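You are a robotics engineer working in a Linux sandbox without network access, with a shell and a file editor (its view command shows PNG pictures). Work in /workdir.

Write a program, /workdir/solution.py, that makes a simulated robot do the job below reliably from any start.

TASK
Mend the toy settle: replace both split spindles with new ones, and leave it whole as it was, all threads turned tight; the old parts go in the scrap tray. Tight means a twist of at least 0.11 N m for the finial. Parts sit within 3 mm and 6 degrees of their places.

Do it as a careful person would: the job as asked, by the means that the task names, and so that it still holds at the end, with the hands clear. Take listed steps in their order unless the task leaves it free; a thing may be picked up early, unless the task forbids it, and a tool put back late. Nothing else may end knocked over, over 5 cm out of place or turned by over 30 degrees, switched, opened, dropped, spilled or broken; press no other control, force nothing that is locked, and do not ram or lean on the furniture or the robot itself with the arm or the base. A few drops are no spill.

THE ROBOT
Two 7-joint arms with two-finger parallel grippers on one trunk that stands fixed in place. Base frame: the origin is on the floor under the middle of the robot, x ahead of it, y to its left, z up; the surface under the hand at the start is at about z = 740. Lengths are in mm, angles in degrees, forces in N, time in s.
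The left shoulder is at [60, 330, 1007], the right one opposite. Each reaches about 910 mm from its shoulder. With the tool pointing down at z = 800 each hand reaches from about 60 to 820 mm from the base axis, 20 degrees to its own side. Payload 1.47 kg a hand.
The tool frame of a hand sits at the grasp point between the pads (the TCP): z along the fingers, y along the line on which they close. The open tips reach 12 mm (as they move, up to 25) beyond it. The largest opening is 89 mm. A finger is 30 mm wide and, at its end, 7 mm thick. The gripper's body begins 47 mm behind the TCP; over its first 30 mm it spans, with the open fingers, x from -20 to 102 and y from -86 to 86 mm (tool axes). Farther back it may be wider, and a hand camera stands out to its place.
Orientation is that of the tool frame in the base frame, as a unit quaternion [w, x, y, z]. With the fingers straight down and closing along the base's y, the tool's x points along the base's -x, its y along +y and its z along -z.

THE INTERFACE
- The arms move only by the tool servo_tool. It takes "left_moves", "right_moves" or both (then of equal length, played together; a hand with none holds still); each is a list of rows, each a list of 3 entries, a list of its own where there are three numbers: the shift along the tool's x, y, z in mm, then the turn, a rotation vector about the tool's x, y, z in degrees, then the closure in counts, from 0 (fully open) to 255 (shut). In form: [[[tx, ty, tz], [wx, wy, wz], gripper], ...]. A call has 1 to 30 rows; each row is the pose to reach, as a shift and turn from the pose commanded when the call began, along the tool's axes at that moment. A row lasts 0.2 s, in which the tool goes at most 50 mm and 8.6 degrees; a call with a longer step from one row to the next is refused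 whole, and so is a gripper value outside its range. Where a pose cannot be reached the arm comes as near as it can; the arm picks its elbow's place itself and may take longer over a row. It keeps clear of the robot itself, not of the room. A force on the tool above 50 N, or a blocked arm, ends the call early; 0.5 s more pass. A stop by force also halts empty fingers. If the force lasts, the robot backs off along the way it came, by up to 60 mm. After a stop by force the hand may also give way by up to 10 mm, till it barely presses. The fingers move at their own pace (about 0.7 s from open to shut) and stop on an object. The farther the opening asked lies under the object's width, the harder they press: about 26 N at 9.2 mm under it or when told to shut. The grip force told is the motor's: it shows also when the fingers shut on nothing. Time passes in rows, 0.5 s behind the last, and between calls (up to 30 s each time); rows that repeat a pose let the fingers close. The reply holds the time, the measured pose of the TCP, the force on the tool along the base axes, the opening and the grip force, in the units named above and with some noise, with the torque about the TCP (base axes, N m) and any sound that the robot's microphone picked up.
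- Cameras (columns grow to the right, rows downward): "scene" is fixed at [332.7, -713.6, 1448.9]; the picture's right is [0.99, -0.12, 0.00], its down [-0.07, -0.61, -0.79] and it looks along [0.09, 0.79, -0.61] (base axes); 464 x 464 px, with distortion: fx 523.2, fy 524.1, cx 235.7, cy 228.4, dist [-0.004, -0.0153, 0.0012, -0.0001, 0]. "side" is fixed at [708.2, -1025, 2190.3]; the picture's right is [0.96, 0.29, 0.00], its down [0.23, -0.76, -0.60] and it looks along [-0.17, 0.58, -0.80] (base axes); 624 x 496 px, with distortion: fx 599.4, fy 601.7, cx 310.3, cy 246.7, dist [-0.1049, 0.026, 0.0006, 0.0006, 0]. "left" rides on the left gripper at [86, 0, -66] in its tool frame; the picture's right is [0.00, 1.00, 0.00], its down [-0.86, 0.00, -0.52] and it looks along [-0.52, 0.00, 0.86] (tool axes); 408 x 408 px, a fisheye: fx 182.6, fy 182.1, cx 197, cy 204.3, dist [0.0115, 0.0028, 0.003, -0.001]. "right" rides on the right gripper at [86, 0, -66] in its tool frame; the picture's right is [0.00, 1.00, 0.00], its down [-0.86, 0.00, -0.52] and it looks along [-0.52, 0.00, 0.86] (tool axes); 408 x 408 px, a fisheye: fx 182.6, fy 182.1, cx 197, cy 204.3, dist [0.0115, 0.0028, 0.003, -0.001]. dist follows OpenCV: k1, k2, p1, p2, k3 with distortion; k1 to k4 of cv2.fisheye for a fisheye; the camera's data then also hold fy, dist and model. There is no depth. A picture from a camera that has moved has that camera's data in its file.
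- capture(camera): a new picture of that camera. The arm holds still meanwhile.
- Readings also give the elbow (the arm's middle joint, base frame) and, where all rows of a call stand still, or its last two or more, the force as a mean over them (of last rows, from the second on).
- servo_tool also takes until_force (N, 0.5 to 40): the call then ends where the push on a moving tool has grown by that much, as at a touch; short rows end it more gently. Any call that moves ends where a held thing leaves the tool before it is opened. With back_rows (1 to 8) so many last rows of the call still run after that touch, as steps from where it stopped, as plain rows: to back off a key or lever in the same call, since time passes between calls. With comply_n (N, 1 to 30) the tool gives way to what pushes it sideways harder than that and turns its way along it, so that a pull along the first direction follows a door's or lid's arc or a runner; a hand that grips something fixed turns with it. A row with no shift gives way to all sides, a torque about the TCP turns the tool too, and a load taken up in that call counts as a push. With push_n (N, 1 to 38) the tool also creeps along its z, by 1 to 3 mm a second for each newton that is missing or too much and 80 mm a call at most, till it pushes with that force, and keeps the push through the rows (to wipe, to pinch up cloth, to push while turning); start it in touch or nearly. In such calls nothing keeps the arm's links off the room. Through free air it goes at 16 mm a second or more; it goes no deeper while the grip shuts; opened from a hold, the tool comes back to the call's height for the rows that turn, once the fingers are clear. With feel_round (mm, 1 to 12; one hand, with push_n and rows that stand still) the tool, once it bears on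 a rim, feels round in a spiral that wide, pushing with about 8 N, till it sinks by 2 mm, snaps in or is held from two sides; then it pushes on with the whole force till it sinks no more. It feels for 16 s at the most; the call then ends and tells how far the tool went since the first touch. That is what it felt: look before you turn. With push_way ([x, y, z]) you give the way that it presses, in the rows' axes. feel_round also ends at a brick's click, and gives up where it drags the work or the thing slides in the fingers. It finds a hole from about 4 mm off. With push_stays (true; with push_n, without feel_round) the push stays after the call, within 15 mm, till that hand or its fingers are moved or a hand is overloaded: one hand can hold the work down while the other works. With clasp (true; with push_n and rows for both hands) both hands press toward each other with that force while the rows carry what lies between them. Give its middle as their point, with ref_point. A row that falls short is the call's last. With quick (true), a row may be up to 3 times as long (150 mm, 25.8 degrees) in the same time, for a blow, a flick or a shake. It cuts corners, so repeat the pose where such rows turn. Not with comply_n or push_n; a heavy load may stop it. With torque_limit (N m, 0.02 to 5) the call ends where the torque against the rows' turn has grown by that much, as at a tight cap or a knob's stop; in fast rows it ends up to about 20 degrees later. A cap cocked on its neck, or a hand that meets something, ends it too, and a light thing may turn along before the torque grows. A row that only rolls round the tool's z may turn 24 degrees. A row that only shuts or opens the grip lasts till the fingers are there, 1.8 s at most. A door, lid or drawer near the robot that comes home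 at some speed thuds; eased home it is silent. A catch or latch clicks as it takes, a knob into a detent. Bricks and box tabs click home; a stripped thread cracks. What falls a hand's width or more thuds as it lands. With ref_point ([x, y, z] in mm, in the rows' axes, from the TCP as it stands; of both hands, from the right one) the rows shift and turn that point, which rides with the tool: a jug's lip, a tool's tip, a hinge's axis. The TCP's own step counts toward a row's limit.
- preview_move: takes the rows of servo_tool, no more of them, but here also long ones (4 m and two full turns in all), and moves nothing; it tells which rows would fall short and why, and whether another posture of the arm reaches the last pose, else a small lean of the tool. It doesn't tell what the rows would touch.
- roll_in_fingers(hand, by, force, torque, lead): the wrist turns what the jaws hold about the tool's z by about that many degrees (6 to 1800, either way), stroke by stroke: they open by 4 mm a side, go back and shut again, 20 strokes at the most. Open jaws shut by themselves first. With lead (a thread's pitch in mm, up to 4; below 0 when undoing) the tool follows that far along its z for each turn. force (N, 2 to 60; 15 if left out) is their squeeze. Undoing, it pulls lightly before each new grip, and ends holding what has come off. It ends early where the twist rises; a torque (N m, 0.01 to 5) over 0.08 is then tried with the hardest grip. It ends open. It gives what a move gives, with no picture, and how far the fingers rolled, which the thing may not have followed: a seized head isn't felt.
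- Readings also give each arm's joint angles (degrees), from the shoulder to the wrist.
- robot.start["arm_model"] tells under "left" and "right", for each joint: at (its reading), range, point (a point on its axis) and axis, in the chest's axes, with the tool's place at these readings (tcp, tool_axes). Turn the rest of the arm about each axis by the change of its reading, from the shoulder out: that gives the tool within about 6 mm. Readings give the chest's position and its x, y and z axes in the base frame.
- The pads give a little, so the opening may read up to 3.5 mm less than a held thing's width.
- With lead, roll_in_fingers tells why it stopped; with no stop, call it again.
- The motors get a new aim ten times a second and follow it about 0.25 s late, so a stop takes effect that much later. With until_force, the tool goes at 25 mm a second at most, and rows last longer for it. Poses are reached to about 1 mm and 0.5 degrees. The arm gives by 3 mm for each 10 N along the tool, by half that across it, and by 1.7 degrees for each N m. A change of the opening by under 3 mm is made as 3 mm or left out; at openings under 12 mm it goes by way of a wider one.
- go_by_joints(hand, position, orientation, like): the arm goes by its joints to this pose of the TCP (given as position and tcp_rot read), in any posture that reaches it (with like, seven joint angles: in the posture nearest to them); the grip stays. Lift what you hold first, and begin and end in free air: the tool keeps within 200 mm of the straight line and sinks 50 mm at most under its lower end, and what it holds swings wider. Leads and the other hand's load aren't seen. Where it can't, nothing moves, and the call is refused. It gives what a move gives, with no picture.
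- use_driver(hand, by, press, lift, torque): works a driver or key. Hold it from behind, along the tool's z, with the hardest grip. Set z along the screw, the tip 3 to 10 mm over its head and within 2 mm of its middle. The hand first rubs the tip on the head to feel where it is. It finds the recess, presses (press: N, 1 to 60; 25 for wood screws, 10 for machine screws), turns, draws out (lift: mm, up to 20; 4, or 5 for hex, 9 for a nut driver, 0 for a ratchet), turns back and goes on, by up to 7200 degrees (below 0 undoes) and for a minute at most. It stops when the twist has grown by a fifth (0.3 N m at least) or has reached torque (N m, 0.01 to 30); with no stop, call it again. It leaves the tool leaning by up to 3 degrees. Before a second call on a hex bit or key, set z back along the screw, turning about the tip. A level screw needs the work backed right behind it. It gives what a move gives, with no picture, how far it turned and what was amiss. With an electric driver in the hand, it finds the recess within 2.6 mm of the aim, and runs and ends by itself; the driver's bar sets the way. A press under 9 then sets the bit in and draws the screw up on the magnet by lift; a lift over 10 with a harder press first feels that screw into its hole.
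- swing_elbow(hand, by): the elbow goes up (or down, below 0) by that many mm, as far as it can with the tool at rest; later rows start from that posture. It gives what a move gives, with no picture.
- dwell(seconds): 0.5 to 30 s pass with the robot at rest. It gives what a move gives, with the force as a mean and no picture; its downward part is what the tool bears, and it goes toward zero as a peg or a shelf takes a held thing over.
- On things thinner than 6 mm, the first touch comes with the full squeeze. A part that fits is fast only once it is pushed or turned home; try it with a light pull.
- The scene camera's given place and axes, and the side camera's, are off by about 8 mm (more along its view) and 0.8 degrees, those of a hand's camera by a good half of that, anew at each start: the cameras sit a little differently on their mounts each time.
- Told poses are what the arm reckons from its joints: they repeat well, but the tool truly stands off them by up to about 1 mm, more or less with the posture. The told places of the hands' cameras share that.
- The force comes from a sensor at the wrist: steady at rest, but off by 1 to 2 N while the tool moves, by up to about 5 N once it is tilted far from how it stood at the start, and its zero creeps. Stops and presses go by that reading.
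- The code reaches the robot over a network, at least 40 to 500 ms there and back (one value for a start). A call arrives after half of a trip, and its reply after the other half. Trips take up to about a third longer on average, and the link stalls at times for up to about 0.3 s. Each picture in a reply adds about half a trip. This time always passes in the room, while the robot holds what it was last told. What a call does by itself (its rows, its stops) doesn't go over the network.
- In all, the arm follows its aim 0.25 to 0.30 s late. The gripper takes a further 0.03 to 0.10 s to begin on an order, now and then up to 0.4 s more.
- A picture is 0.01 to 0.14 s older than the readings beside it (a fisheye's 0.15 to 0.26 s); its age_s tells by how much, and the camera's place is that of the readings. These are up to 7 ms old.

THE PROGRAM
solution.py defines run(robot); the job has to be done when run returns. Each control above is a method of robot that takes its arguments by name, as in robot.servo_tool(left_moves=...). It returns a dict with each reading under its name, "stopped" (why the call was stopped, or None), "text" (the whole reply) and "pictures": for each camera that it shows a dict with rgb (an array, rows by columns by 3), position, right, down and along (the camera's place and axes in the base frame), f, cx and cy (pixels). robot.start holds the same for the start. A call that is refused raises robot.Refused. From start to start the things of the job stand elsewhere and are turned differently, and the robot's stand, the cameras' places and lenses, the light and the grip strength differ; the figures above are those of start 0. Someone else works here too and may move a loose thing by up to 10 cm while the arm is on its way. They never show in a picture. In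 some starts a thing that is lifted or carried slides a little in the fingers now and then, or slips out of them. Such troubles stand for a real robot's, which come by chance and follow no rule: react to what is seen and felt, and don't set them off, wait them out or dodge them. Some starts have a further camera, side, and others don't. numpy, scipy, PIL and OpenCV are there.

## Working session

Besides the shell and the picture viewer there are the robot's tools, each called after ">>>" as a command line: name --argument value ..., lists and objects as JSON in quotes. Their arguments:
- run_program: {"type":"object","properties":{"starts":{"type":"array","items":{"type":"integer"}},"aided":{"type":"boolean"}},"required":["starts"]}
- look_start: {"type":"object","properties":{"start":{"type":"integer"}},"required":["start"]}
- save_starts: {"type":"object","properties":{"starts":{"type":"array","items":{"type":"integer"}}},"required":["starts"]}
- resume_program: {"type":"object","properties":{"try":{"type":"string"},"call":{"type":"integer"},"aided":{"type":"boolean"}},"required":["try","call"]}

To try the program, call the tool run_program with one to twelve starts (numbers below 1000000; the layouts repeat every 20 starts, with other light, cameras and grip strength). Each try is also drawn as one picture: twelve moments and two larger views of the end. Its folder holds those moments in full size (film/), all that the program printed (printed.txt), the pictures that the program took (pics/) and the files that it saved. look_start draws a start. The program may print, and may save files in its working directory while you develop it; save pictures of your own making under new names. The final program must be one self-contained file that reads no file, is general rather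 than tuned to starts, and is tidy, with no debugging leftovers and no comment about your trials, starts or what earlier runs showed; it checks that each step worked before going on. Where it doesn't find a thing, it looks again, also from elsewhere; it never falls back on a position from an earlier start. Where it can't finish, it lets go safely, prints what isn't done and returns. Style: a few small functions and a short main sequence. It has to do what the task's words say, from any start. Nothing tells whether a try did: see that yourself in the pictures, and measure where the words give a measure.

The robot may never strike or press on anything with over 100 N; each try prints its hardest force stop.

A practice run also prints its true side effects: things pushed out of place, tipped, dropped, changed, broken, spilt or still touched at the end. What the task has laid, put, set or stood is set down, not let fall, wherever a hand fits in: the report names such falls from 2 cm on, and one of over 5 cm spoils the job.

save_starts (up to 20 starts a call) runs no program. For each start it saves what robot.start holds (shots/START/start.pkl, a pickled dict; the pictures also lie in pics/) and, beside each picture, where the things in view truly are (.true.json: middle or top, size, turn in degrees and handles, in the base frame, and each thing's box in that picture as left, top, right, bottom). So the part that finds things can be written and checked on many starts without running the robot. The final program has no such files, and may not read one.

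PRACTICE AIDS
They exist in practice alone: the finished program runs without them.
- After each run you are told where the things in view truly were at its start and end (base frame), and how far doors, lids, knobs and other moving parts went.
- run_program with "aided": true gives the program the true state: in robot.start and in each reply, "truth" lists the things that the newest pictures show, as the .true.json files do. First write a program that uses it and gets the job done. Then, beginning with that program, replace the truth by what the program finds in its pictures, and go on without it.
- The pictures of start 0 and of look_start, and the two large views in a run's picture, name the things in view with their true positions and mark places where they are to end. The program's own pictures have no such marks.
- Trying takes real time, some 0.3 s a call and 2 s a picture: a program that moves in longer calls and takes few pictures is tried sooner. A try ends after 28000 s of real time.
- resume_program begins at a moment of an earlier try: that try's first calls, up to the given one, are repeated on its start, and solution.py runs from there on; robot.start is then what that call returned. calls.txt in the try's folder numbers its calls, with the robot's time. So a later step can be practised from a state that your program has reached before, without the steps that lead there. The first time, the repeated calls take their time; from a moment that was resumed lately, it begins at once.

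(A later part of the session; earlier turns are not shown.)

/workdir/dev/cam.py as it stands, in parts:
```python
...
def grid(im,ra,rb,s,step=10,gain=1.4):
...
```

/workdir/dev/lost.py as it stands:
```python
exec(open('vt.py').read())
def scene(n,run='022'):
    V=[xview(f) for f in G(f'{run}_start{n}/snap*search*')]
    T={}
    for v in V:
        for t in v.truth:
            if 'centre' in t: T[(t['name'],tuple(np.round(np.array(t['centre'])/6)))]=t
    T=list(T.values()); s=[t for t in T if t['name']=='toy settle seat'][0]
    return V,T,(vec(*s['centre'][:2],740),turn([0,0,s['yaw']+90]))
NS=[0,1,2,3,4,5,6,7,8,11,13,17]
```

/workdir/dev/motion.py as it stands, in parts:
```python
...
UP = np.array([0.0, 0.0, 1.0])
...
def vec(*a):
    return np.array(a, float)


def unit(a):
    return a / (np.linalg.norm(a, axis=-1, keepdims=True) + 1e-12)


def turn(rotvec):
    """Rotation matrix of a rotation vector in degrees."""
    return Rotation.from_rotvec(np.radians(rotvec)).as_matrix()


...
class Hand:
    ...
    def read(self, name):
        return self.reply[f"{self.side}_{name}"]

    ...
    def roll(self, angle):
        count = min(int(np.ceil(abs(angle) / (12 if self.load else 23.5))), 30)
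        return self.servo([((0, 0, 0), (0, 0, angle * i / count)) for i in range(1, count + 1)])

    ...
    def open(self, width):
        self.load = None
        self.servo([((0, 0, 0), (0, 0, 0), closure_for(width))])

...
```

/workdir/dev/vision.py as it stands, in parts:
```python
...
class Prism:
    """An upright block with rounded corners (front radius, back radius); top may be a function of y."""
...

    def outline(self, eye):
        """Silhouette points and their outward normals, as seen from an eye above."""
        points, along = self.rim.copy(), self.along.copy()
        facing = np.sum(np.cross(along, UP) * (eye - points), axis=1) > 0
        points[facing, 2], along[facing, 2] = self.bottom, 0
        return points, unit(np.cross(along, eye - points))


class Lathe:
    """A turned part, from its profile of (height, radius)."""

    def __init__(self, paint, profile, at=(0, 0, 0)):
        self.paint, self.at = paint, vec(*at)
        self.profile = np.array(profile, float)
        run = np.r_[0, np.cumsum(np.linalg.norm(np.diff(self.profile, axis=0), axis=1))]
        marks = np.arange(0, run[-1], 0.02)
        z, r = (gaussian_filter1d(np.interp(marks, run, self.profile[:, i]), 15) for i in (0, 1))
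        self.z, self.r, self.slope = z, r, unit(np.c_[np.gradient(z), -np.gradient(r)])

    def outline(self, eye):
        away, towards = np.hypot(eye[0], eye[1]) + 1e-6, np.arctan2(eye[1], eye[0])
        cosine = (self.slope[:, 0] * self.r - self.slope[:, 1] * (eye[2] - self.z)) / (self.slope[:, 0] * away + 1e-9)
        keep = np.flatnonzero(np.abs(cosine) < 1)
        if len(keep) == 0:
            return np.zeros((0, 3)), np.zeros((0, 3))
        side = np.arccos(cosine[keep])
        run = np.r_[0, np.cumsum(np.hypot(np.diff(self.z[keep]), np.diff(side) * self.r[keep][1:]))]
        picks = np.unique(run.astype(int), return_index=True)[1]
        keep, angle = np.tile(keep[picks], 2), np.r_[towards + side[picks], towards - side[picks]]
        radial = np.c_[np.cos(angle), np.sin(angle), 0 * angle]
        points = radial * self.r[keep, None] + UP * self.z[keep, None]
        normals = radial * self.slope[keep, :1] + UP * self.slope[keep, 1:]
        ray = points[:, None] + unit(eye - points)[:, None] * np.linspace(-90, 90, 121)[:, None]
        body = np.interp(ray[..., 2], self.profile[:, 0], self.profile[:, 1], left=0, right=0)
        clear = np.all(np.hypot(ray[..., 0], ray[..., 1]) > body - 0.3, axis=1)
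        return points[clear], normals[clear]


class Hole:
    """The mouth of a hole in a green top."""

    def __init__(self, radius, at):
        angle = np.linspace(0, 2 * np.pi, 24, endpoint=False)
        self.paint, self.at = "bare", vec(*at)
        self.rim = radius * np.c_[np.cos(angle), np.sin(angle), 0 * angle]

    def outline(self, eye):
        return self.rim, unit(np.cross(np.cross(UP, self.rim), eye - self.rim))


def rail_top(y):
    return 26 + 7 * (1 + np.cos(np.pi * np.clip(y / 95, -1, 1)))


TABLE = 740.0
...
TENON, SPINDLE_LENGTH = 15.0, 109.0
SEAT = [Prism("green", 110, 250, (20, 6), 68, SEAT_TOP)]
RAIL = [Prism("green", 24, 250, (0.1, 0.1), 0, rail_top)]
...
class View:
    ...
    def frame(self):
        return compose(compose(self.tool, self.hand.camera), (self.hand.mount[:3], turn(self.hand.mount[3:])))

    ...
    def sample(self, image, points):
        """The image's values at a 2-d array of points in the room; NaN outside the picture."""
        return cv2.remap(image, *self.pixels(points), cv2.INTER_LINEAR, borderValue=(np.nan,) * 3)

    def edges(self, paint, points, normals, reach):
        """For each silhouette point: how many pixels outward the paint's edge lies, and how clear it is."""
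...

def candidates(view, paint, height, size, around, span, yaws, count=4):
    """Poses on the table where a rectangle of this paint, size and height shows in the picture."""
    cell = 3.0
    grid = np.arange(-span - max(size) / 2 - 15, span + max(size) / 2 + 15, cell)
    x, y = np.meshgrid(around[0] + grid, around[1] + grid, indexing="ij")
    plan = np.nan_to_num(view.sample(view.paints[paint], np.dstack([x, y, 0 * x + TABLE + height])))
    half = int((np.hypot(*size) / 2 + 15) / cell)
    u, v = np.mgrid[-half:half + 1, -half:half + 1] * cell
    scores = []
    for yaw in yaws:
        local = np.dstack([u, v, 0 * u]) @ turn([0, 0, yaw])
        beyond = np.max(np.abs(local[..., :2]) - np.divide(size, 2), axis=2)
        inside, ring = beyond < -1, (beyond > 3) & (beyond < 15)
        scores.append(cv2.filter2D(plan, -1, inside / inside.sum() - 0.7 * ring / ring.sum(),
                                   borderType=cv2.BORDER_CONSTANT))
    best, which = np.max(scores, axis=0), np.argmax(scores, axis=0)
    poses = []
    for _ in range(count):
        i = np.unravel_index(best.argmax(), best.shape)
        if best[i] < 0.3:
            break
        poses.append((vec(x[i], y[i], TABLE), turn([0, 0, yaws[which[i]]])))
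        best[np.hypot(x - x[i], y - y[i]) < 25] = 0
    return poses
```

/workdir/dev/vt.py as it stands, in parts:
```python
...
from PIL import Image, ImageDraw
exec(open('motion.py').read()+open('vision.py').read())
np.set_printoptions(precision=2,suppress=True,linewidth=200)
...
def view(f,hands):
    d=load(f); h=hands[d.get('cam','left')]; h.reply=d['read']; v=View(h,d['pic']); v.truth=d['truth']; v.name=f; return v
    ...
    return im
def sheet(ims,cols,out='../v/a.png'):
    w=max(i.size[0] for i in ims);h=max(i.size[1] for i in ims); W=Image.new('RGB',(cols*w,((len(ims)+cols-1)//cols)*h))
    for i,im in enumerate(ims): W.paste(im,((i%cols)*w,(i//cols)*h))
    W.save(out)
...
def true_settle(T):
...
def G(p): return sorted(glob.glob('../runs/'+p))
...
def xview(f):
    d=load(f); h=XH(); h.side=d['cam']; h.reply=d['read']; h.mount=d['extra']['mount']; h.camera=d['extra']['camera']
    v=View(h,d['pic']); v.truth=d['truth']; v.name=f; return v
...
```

View /workdir/v/a.png

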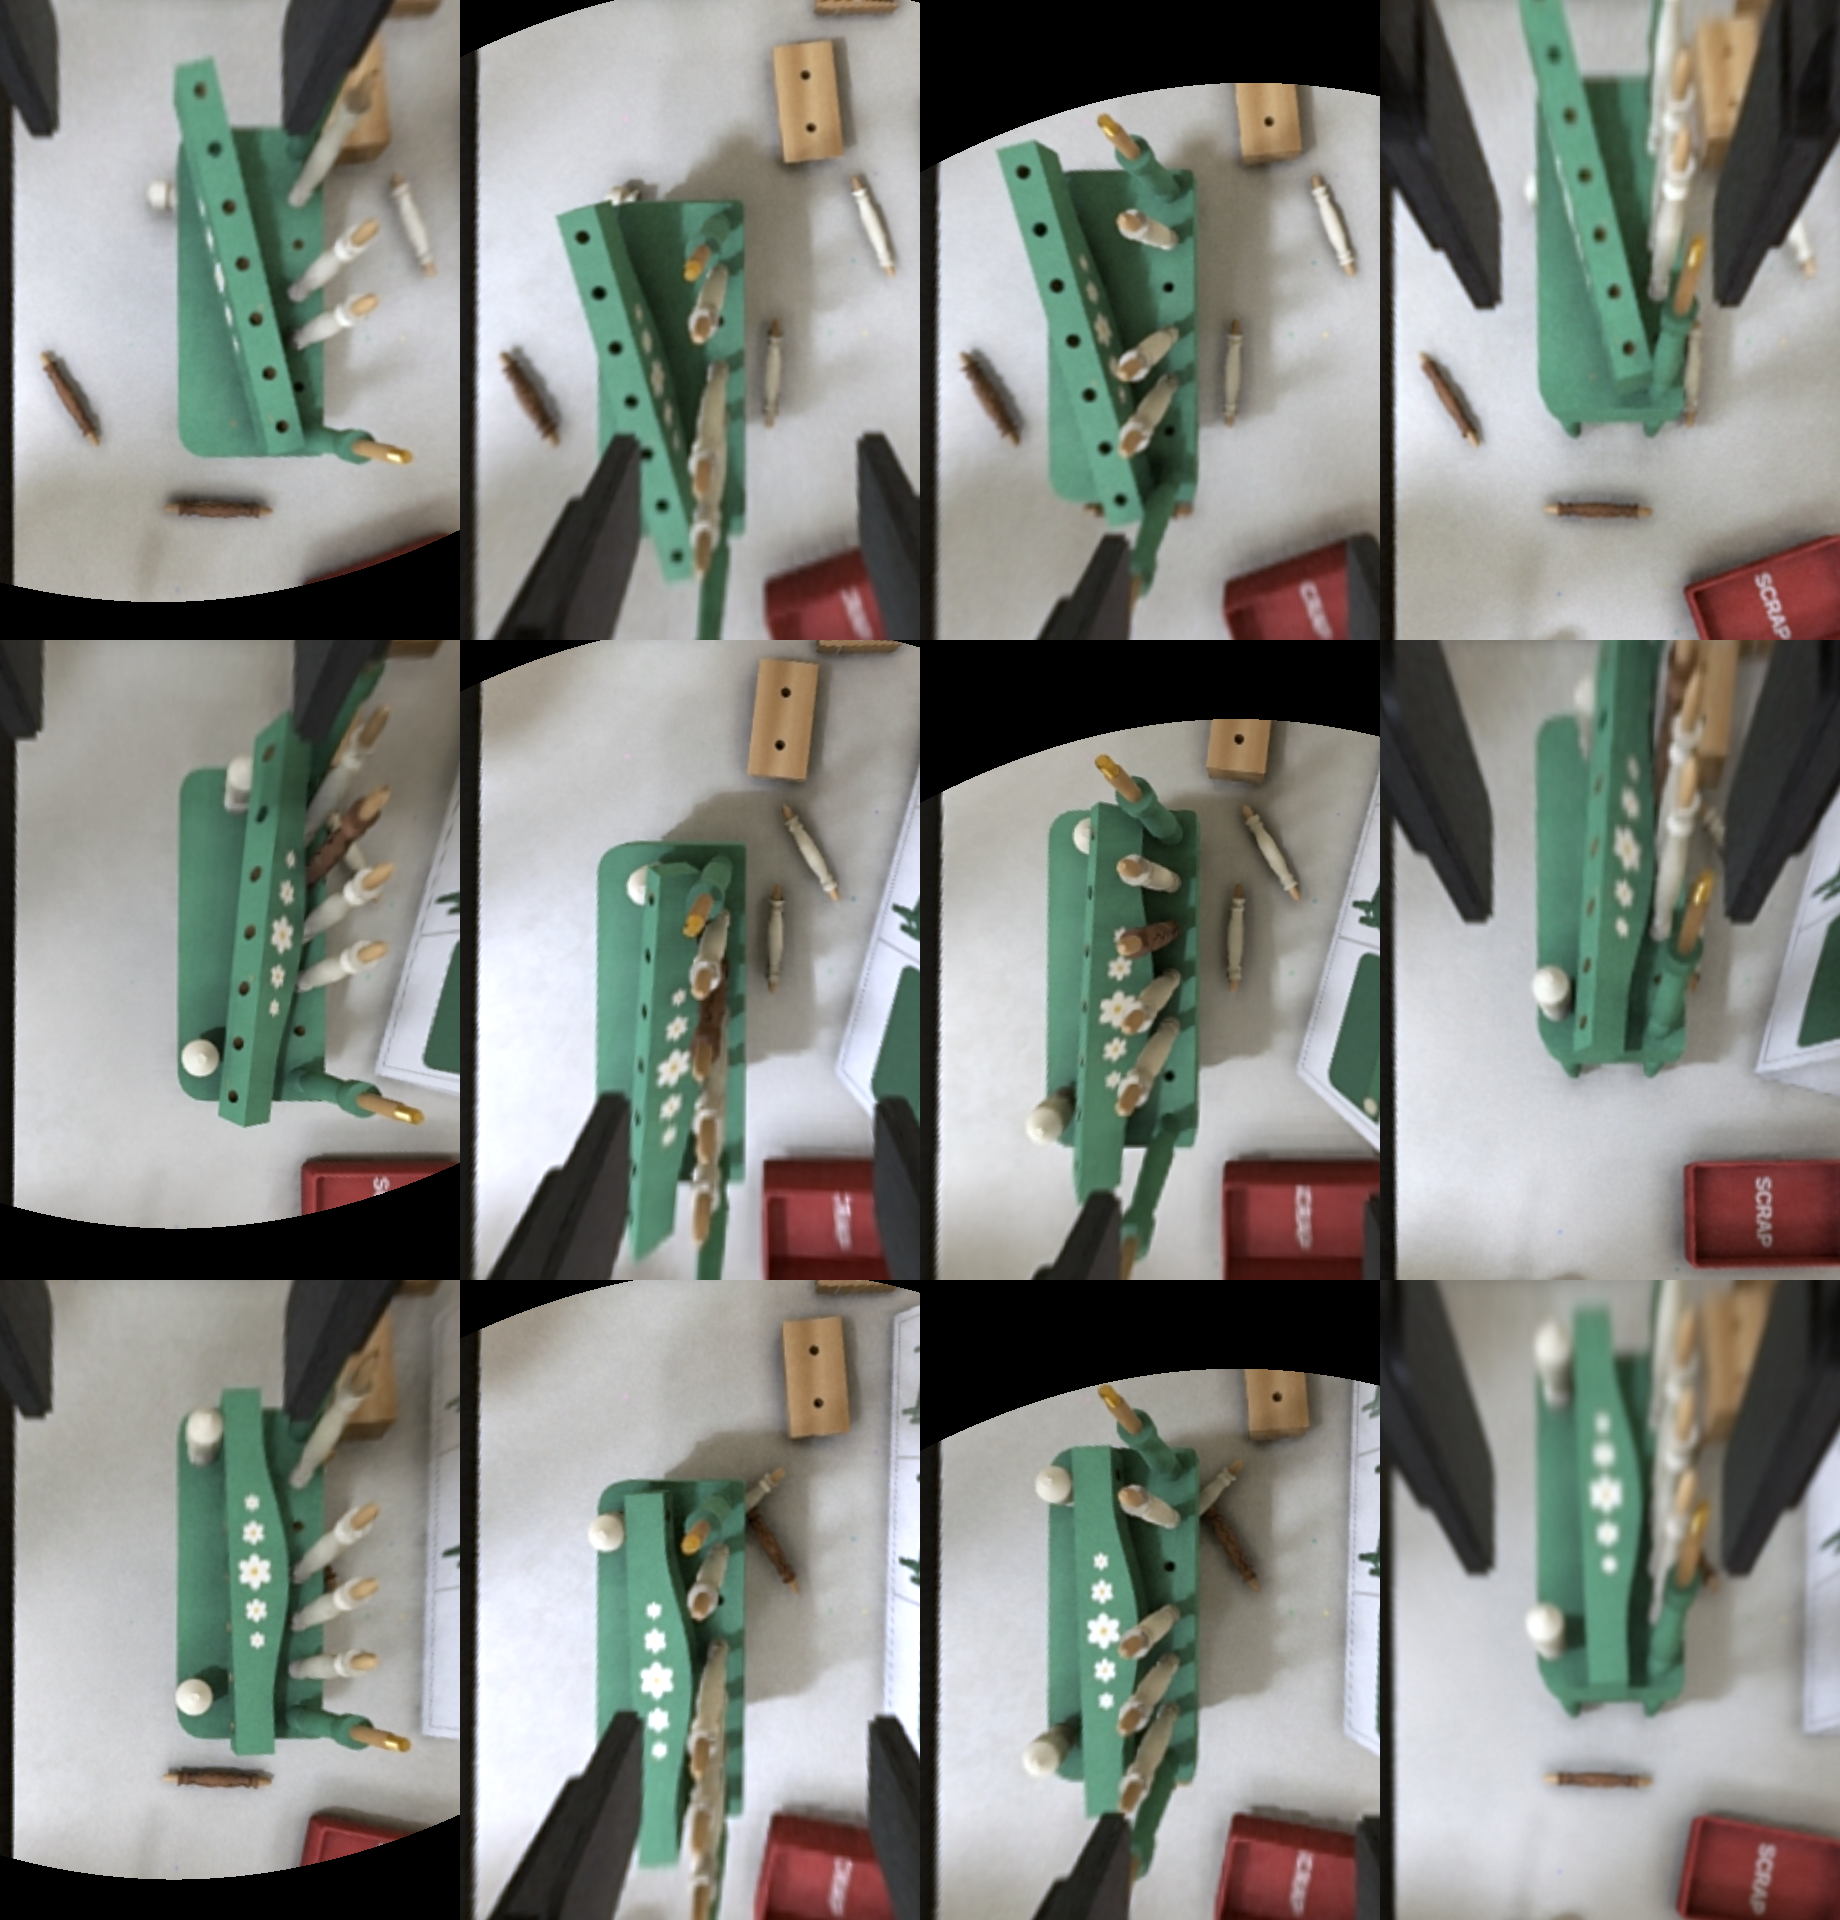

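```bash
cd /workdir/dev; cat > m6.py <<'E'
exec(open('vt.py').read())
import matplotlib; matplotlib.use('Agg'); import matplotlib.pyplot as plt
D={k:[] for k in('front','back','end')}
for f in G('021_start[23]*/snap*')+G('022_start[0125]/snap*'):
    try: v=xview(f); p=true_settle(v.truth)
    except Exception: continue
    if p is None or not v.hand.mount.any(): continue
    eye=p[1].T@(v.frame()[0]-p[0]); pts,n=SEAT[0].outline(eye)
    room=p[0]+pts@p[1].T; off,found,seen=v.edges('green',room,n@p[1].T,10)
    px=np.linalg.norm(room-v.frame()[0],axis=1)/v.picture['f']
    for k,m,h in (('front',(pts[:,0]<-54)&(abs(pts[:,1])<70),-55-eye[0]),('back',(pts[:,0]>54)&(abs(pts[:,1])<70),eye[0]-55),('end',(abs(pts[:,1])>124)&(abs(pts[:,0])<20),abs(eye[1])-125)):
        m=m&found&(pts[:,2]<70)
        if m.sum()>8:
            t=h/(eye[2]-68); D[k].append((t,np.median(off[m]*px[m])*np.hypot(1,t)))
for k,d in D.items():
    d=np.array(d); plt.plot(d[:,0],d[:,1],'.',label=k)
plt.legend(); plt.grid(); plt.xlim(0,1.6); plt.savefig('../v/a.png')
E
python3 m6.py
```

```text
Traceback (most recent call last):
  File "/workdir/dev/m6.py", line 2, in <module>
    import matplotlib; matplotlib.use('Agg'); import matplotlib.pyplot as plt
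    ^^^^^^^^^^^^^^^^^
ModuleNotFoundError: No module named 'matplotlib'
```

View /workdir/v/a.png

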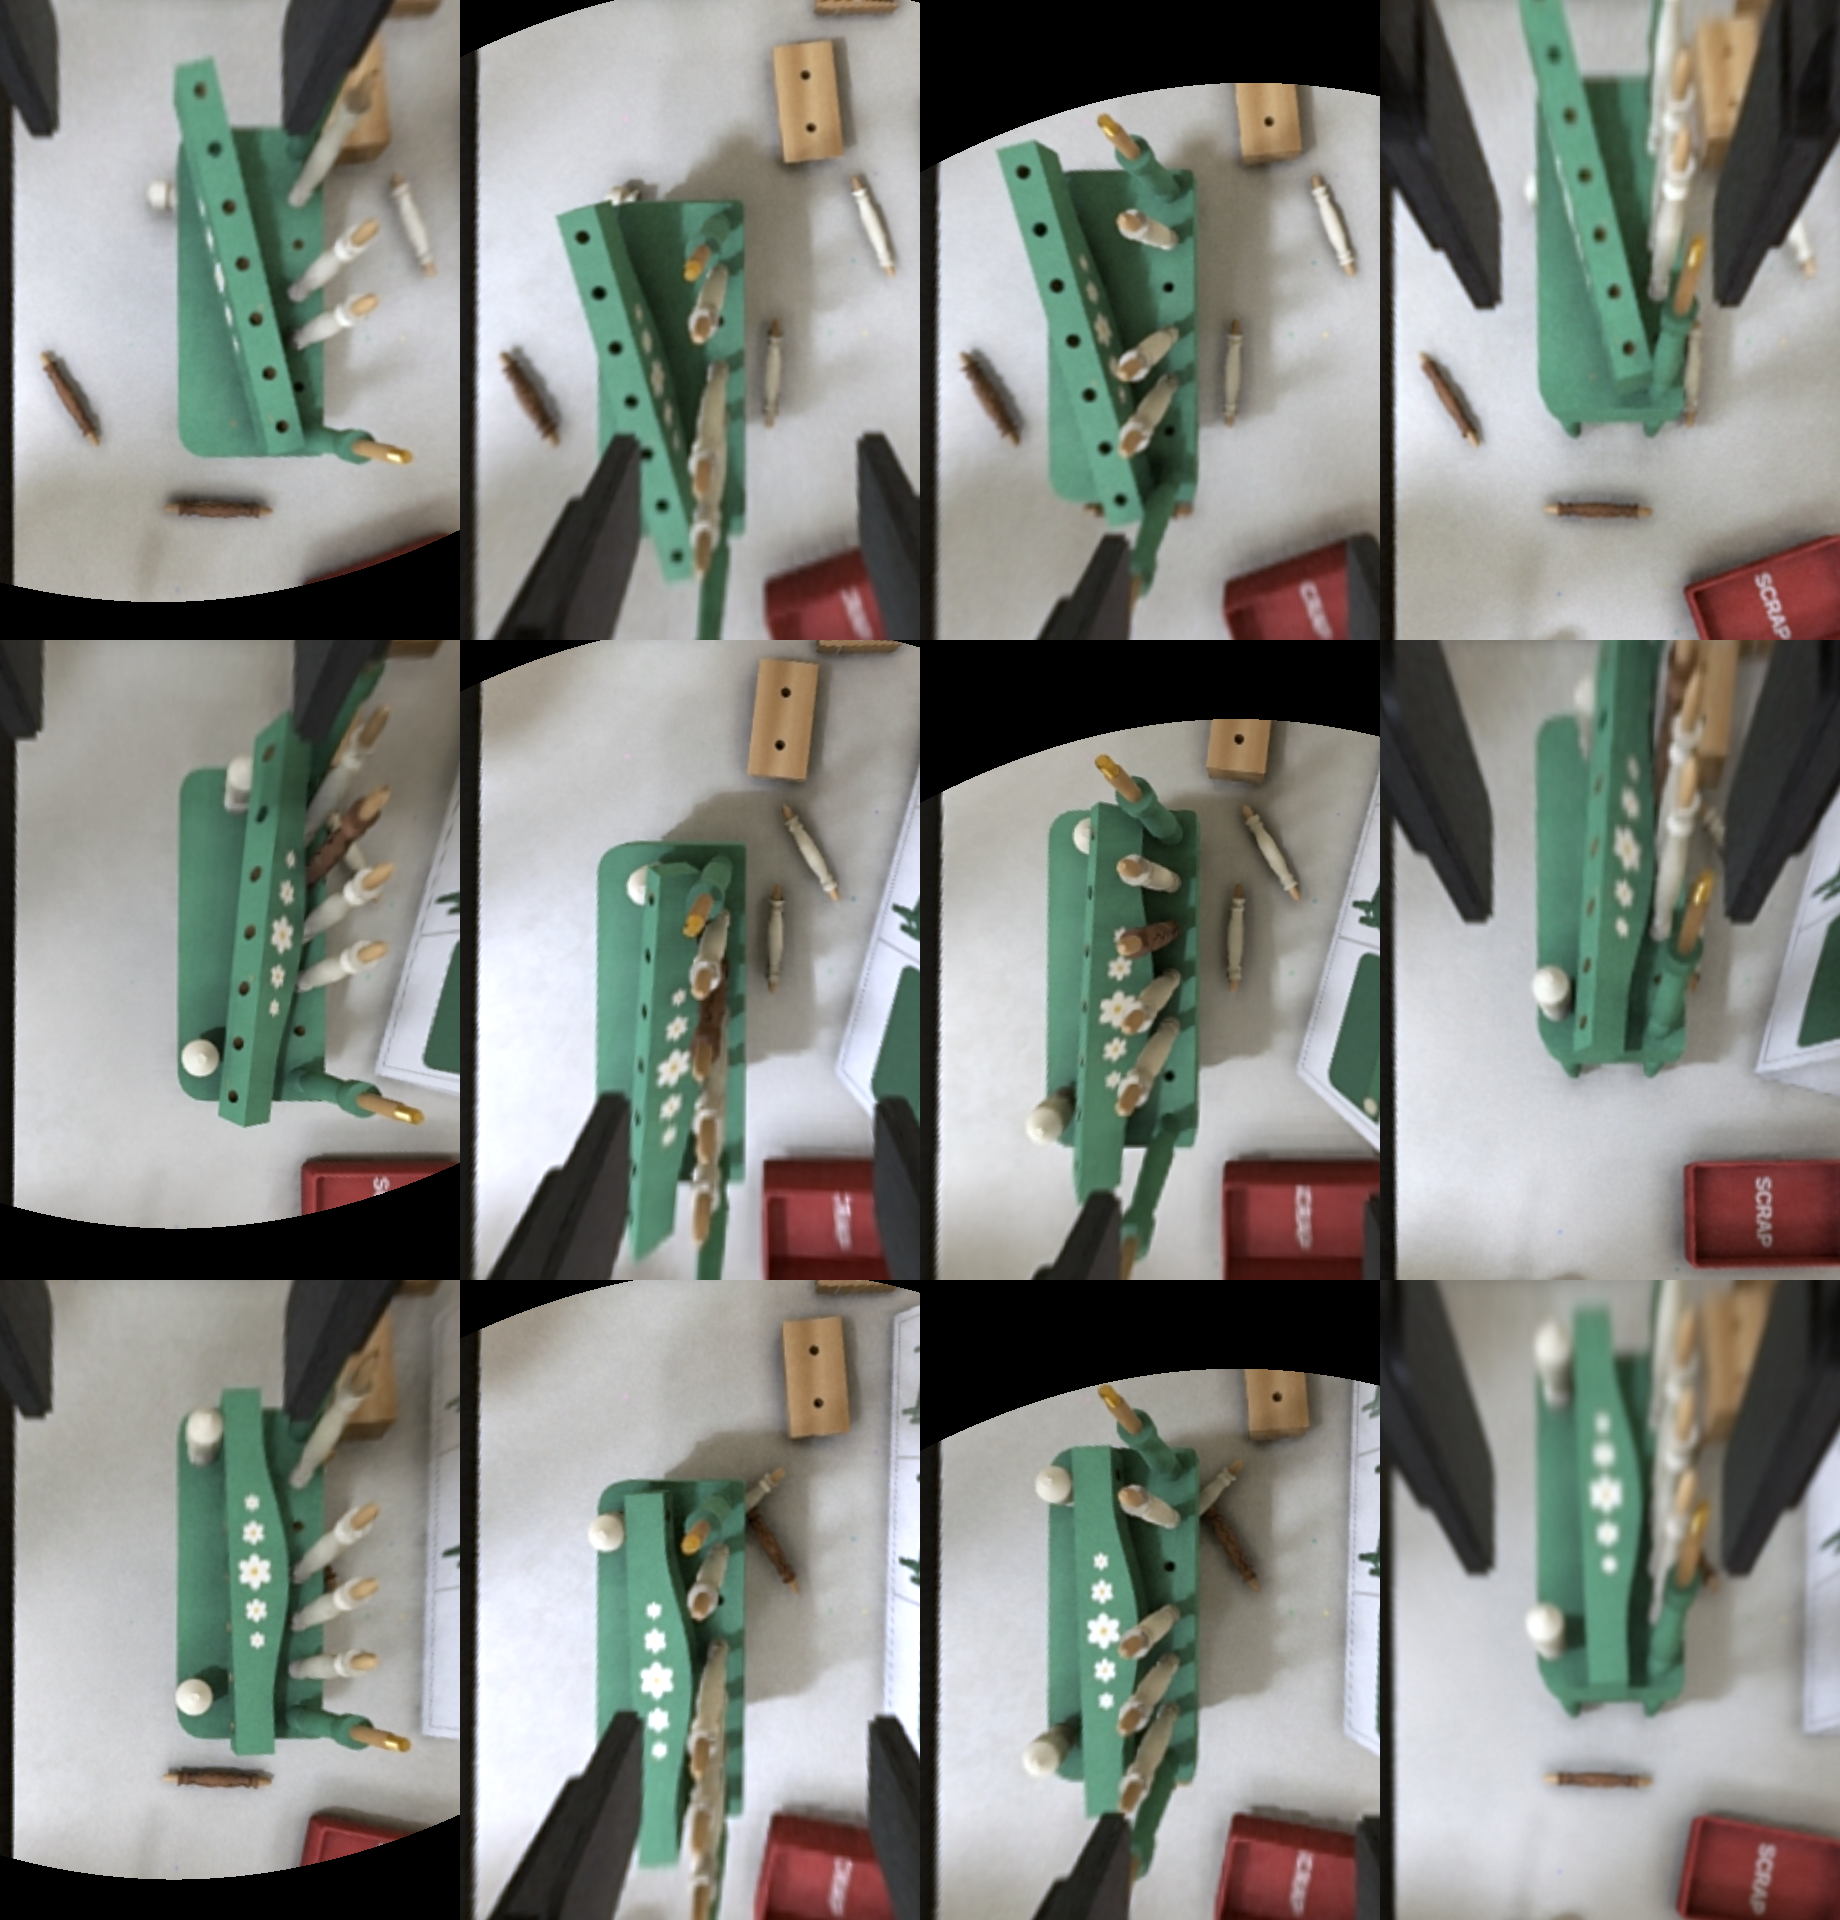

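```bash
cd /workdir/dev; sed -i '/matplotlib/d;/^for k,d in D.items/,$d' m6.py; cat >> m6.py <<'E'
for k,d in D.items():
    d=np.array(d); print(k)
    for t in np.arange(0,1.5,0.1):
        m=(d[:,0]>=t)&(d[:,0]<t+.1)
        if m.sum(): print('  %.2f n%d'%(d[m,0].mean(),m.sum()),np.percentile(d[m,1],[10,50,90]))
E
OMP_NUM_THREADS=1 python3 m6.py
```

```text
front
  0.02 n6 [-0.91 -0.22  0.06]
  0.16 n12 [-0.02  0.27  1.16]
  0.26 n29 [-0.24  0.37  0.93]
  0.36 n10 [-0.19  0.25  1.37]
  0.42 n14 [0.4  0.76 1.06]
  0.60 n1 [0.66 0.66 0.66]
  0.65 n4 [-0.34  0.51  1.15]
  0.76 n2 [0.54 0.95 1.36]
  0.97 n2 [0.92 0.97 1.02]
  1.06 n1 [1.22 1.22 1.22]
back
  0.05 n58 [-2.19 -0.95 -0.07]
  0.14 n27 [-2.01 -0.7   0.06]
  0.25 n16 [-0.7  -0.03  1.15]
  0.39 n3 [2.21 4.86 5.22]
  0.43 n4 [-1.03  2.69  8.54]
  0.55 n5 [-0.33  0.07  2.98]
  0.63 n3 [-0.82 -0.69  2.69]
  0.70 n1 [0.04 0.04 0.04]
  0.83 n4 [0.63 2.   3.06]
  1.17 n2 [0.22 0.24 0.25]
end
  0.06 n13 [-0.59 -0.16  0.22]
  0.12 n5 [-3.02 -0.82 -0.06]
  0.26 n55 [-0.41  0.21  0.8 ]
  0.35 n8 [0.42 1.33 6.74]
  0.44 n9 [1.14 6.63 8.64]
  0.56 n20 [4.44 6.09 7.94]
  0.65 n16 [ 2.88  8.25 12.99]
  0.76 n8 [-0.86  0.07 10.  ]
  0.85 n10 [0.35 0.84 2.64]
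  0.96 n7 [0.58 1.16 7.2 ]
  1.03 n4 [ 1.01  1.35 12.31]
  1.26 n5 [0.22 1.34 1.84]
  1.36 n1 [2. 2. 2.]
```

```bash
cd /workdir/dev; python3 - <<'E'
s=open('vision.py').read()
old=s[s.index('    def outline(self, eye):\n        """Silhouette points and their outward normals, as seen from an eye above."""'):s.index('class Lathe')]
new='''    def outline(self, eye):
        """Silhouette points and their outward normals, as seen from an eye."""
        side = unit(np.cross(self.along, UP))
        top, foot = np.cross(side, self.along), self.rim * (1, 1, 0) + self.bottom * UP
        side_shows, top_shows = (np.sum(normal * (eye - self.rim), axis=1) > 0 for normal in (side, top))
        upper, lower = side_shows != top_shows, side_shows != (eye[2] < self.bottom)
        edges = [(self.rim[upper], self.along[upper], (side + top)[upper]),
                 (foot[lower], self.along[lower] * (1, 1, 0), (side - UP)[lower])]
        for i in np.flatnonzero(side_shows != np.roll(side_shows, 1)):
            corner = foot[i] + (foot[i - 1] - foot[i]) / 2 + np.arange(2, self.rim[i, 2] - self.bottom - 1, 2)[:, None] * UP
            edges.append((corner, 0 * corner + UP, 0 * corner + side[i] + side[i - 1]))
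        points, along, outward = (np.vstack(column) for column in zip(*edges))
        normals = unit(np.cross(along, eye - points))
        return points, normals * np.sign(np.sum(normals * outward, axis=1, keepdims=True))


class Seat(Prism):
    """Seen aslant, the lower edges of its ends and back run together with the legs and stretchers."""

    def outline(self, eye):
        points, normals = super().outline(eye)
        keep = (points[:, 2] > self.bottom + 10) | (points[:, 0] < -45) | (np.abs(normals[:, 2]) < 0.27)
        return points[keep], normals[keep]


'''
s=s.replace(old,new)
s=s.replace('SEAT = [Prism("green", 110','SEAT = [Seat("green", 110')
old=s[s.index('class Hole'):s.index('def rail_top')]
new='''class Hole:
    """The mouth of a hole in a green face that looks up (1) or down (-1)."""

    def __init__(self, radius, at, facing=1):
        angle = np.linspace(0, 2 * np.pi, 24, endpoint=False)
        self.paint, self.at, self.axis = "bare", vec(*at), facing * UP
        self.rim = radius * np.c_[np.cos(angle), np.sin(angle), 0 * angle]

    def outline(self, eye):
        rim = self.rim if unit(eye) @ self.axis > 0.4 else self.rim[:0]
        return rim, unit(np.cross(np.cross(self.axis, rim), eye - rim))


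'''
s=s.replace(old,new)
old=s[s.index('def candidates'):]
new='''def candidates(views, patches, height, around, span, yaws, count=4):
    """Poses on the table where these patches show at this height; of several pictures, two have to agree.

    A patch is a rectangle of one paint: (paint, width, length, place along the thing).
    """
    cell = 2.5
    half = int(max(np.hypot(width, length) / 2 + abs(along) + 15 for _, width, length, along in patches) / cell)
    grid = np.arange(-span - half * cell, span + half * cell, cell)
    x, y = np.meshgrid(around[0] + grid, around[1] + grid, indexing="ij")
    level = np.dstack([x, y, 0 * x + TABLE + height])
    plans = {paint: np.nan_to_num(np.dstack([view.sample(view.paints[paint], level) for view in views]))
             for paint, *_ in patches}
    u, v = np.mgrid[-half:half + 1, -half:half + 1] * cell
    scores = []
    for yaw in yaws:
        local, score = (np.dstack([u, v, 0 * u]) @ turn([0, 0, yaw]))[..., :2], 0
        for paint, width, length, along in patches:
            beyond = np.max(np.abs(local - (0, along)) - (width / 2, length / 2), axis=2)
            inside, ring = beyond < -1, (beyond > 3) & (beyond < 15)
            score += cv2.filter2D(plans[paint], -1, inside / inside.sum() - 0.7 * ring / ring.sum(),
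                                  borderType=cv2.BORDER_CONSTANT) / len(patches)
        scores.append(np.sort(np.atleast_3d(score), axis=2)[..., -min(2, len(views))])
    best, which = np.max(scores, axis=0), np.argmax(scores, axis=0)
    poses = []
    for _ in range(count):
        i = np.unravel_index(best.argmax(), best.shape)
        if best[i] < 0.3:
            break
        poses.append((vec(x[i], y[i], TABLE), turn([0, 0, yaws[which[i]]]), best[i]))
        best[np.hypot(x - x[i], y - y[i]) < 25] = 0
    return poses
'''
s=s.replace(old,new)
open('vision.py','w').write(s)
E
cat > m7.py <<'E'
exec(open('lost.py').read())
# colours along true lying spindles, and beside them
D={}
for n in NS:
    V,T,S=scene(n)
    for t in T:
        if 'spindle' in t['name'] and t['tilt']==90 and t['centre'][2]<750:
            A=turn([0,0,t['yaw']]); c=vec(*t['centre']); c[2]=747.4
            for v in V:
                eye=v.frame()[0]
                ends=np.array([c+A@(0,s,0) for s in(-55,0,55)])
                hid=False
                for e in ends:
                    for z in (808,828,870,910,940):
                        q=S[1].T@(e+(eye-e)*(z-e[2])/(eye[2]-e[2])-S[0])
                        if abs(q[1])<135 and (abs(q[0])<62 if z<830 else abs(q[0]-36)<16): hid=True
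                if hid: continue
                for k,pts in (('tenon',[(0,s,0) for s in(-47,-44,44,47)]),('body',[(0,s,0) for s in(-20,-10,0,10,20)]),('side',[(a,s,0) for s in(-10,10) for a in(-9.5,9.5)]),('far',[(a,s,0) for s in(-10,10) for a in(-18,18)])):
                    col=v.sample(v.rgb,(c+np.array(pts)@A.T)[None])[0]
                    if np.isnan(col).any(): continue
                    col=np.median(col,0)+.02
                    if col.mean()>.13: D.setdefault((t['name'][:5],k),[]).append((np.log(col[0]/col[1]),np.log(col[2]/col[1]),col.mean()))
for k,d in D.items(): print(k,len(d),'red',np.percentile(d,[5,25,50,75,95],axis=0).T[0],'blue',np.percentile(d,[5,25,50,75,95],axis=0).T[1],'light',np.percentile(d,[5,25,50,75,95],axis=0).T[2])
E
OMP_NUM_THREADS=1 python3 m7.py
```

```text
('cream', 'tenon') 101 red [0.1  0.15 0.17 0.19 0.21] blue [-0.37 -0.31 -0.27 -0.24 -0.15] light [0.44 0.5  0.54 0.59 0.86]
('cream', 'body') 101 red [0.   0.02 0.04 0.05 0.07] blue [-0.2  -0.17 -0.15 -0.09 -0.03] light [0.63 0.72 0.78 0.88 1.2 ]
('cream', 'side') 101 red [0.02 0.04 0.05 0.06 0.07] blue [-0.21 -0.18 -0.14 -0.09 -0.05] light [0.35 0.41 0.47 0.55 0.7 ]
('cream', 'far') 101 red [-0.02  0.01  0.03  0.04  0.06] blue [-0.14 -0.12 -0.08 -0.02  0.01] light [0.47 0.52 0.57 0.68 0.91]
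('split', 'tenon') 96 red [0.15 0.17 0.18 0.2  0.21] blue [-0.31 -0.28 -0.25 -0.21 -0.18] light [0.45 0.55 0.61 0.67 0.75]
('split', 'body') 98 red [0.25 0.28 0.29 0.3  0.33] blue [-0.35 -0.29 -0.26 -0.23 -0.19] light [0.31 0.37 0.41 0.45 0.51]
('split', 'side') 98 red [0.01 0.03 0.05 0.07 0.11] blue [-0.11 -0.06 -0.04 -0.01  0.02] light [0.45 0.52 0.57 0.62 0.76]
('split', 'far') 98 red [-0.01  0.    0.01  0.02  0.04] blue [-0.06 -0.04 -0.02 -0.    0.03] light [0.6  0.7  0.75 0.82 0.99]
```

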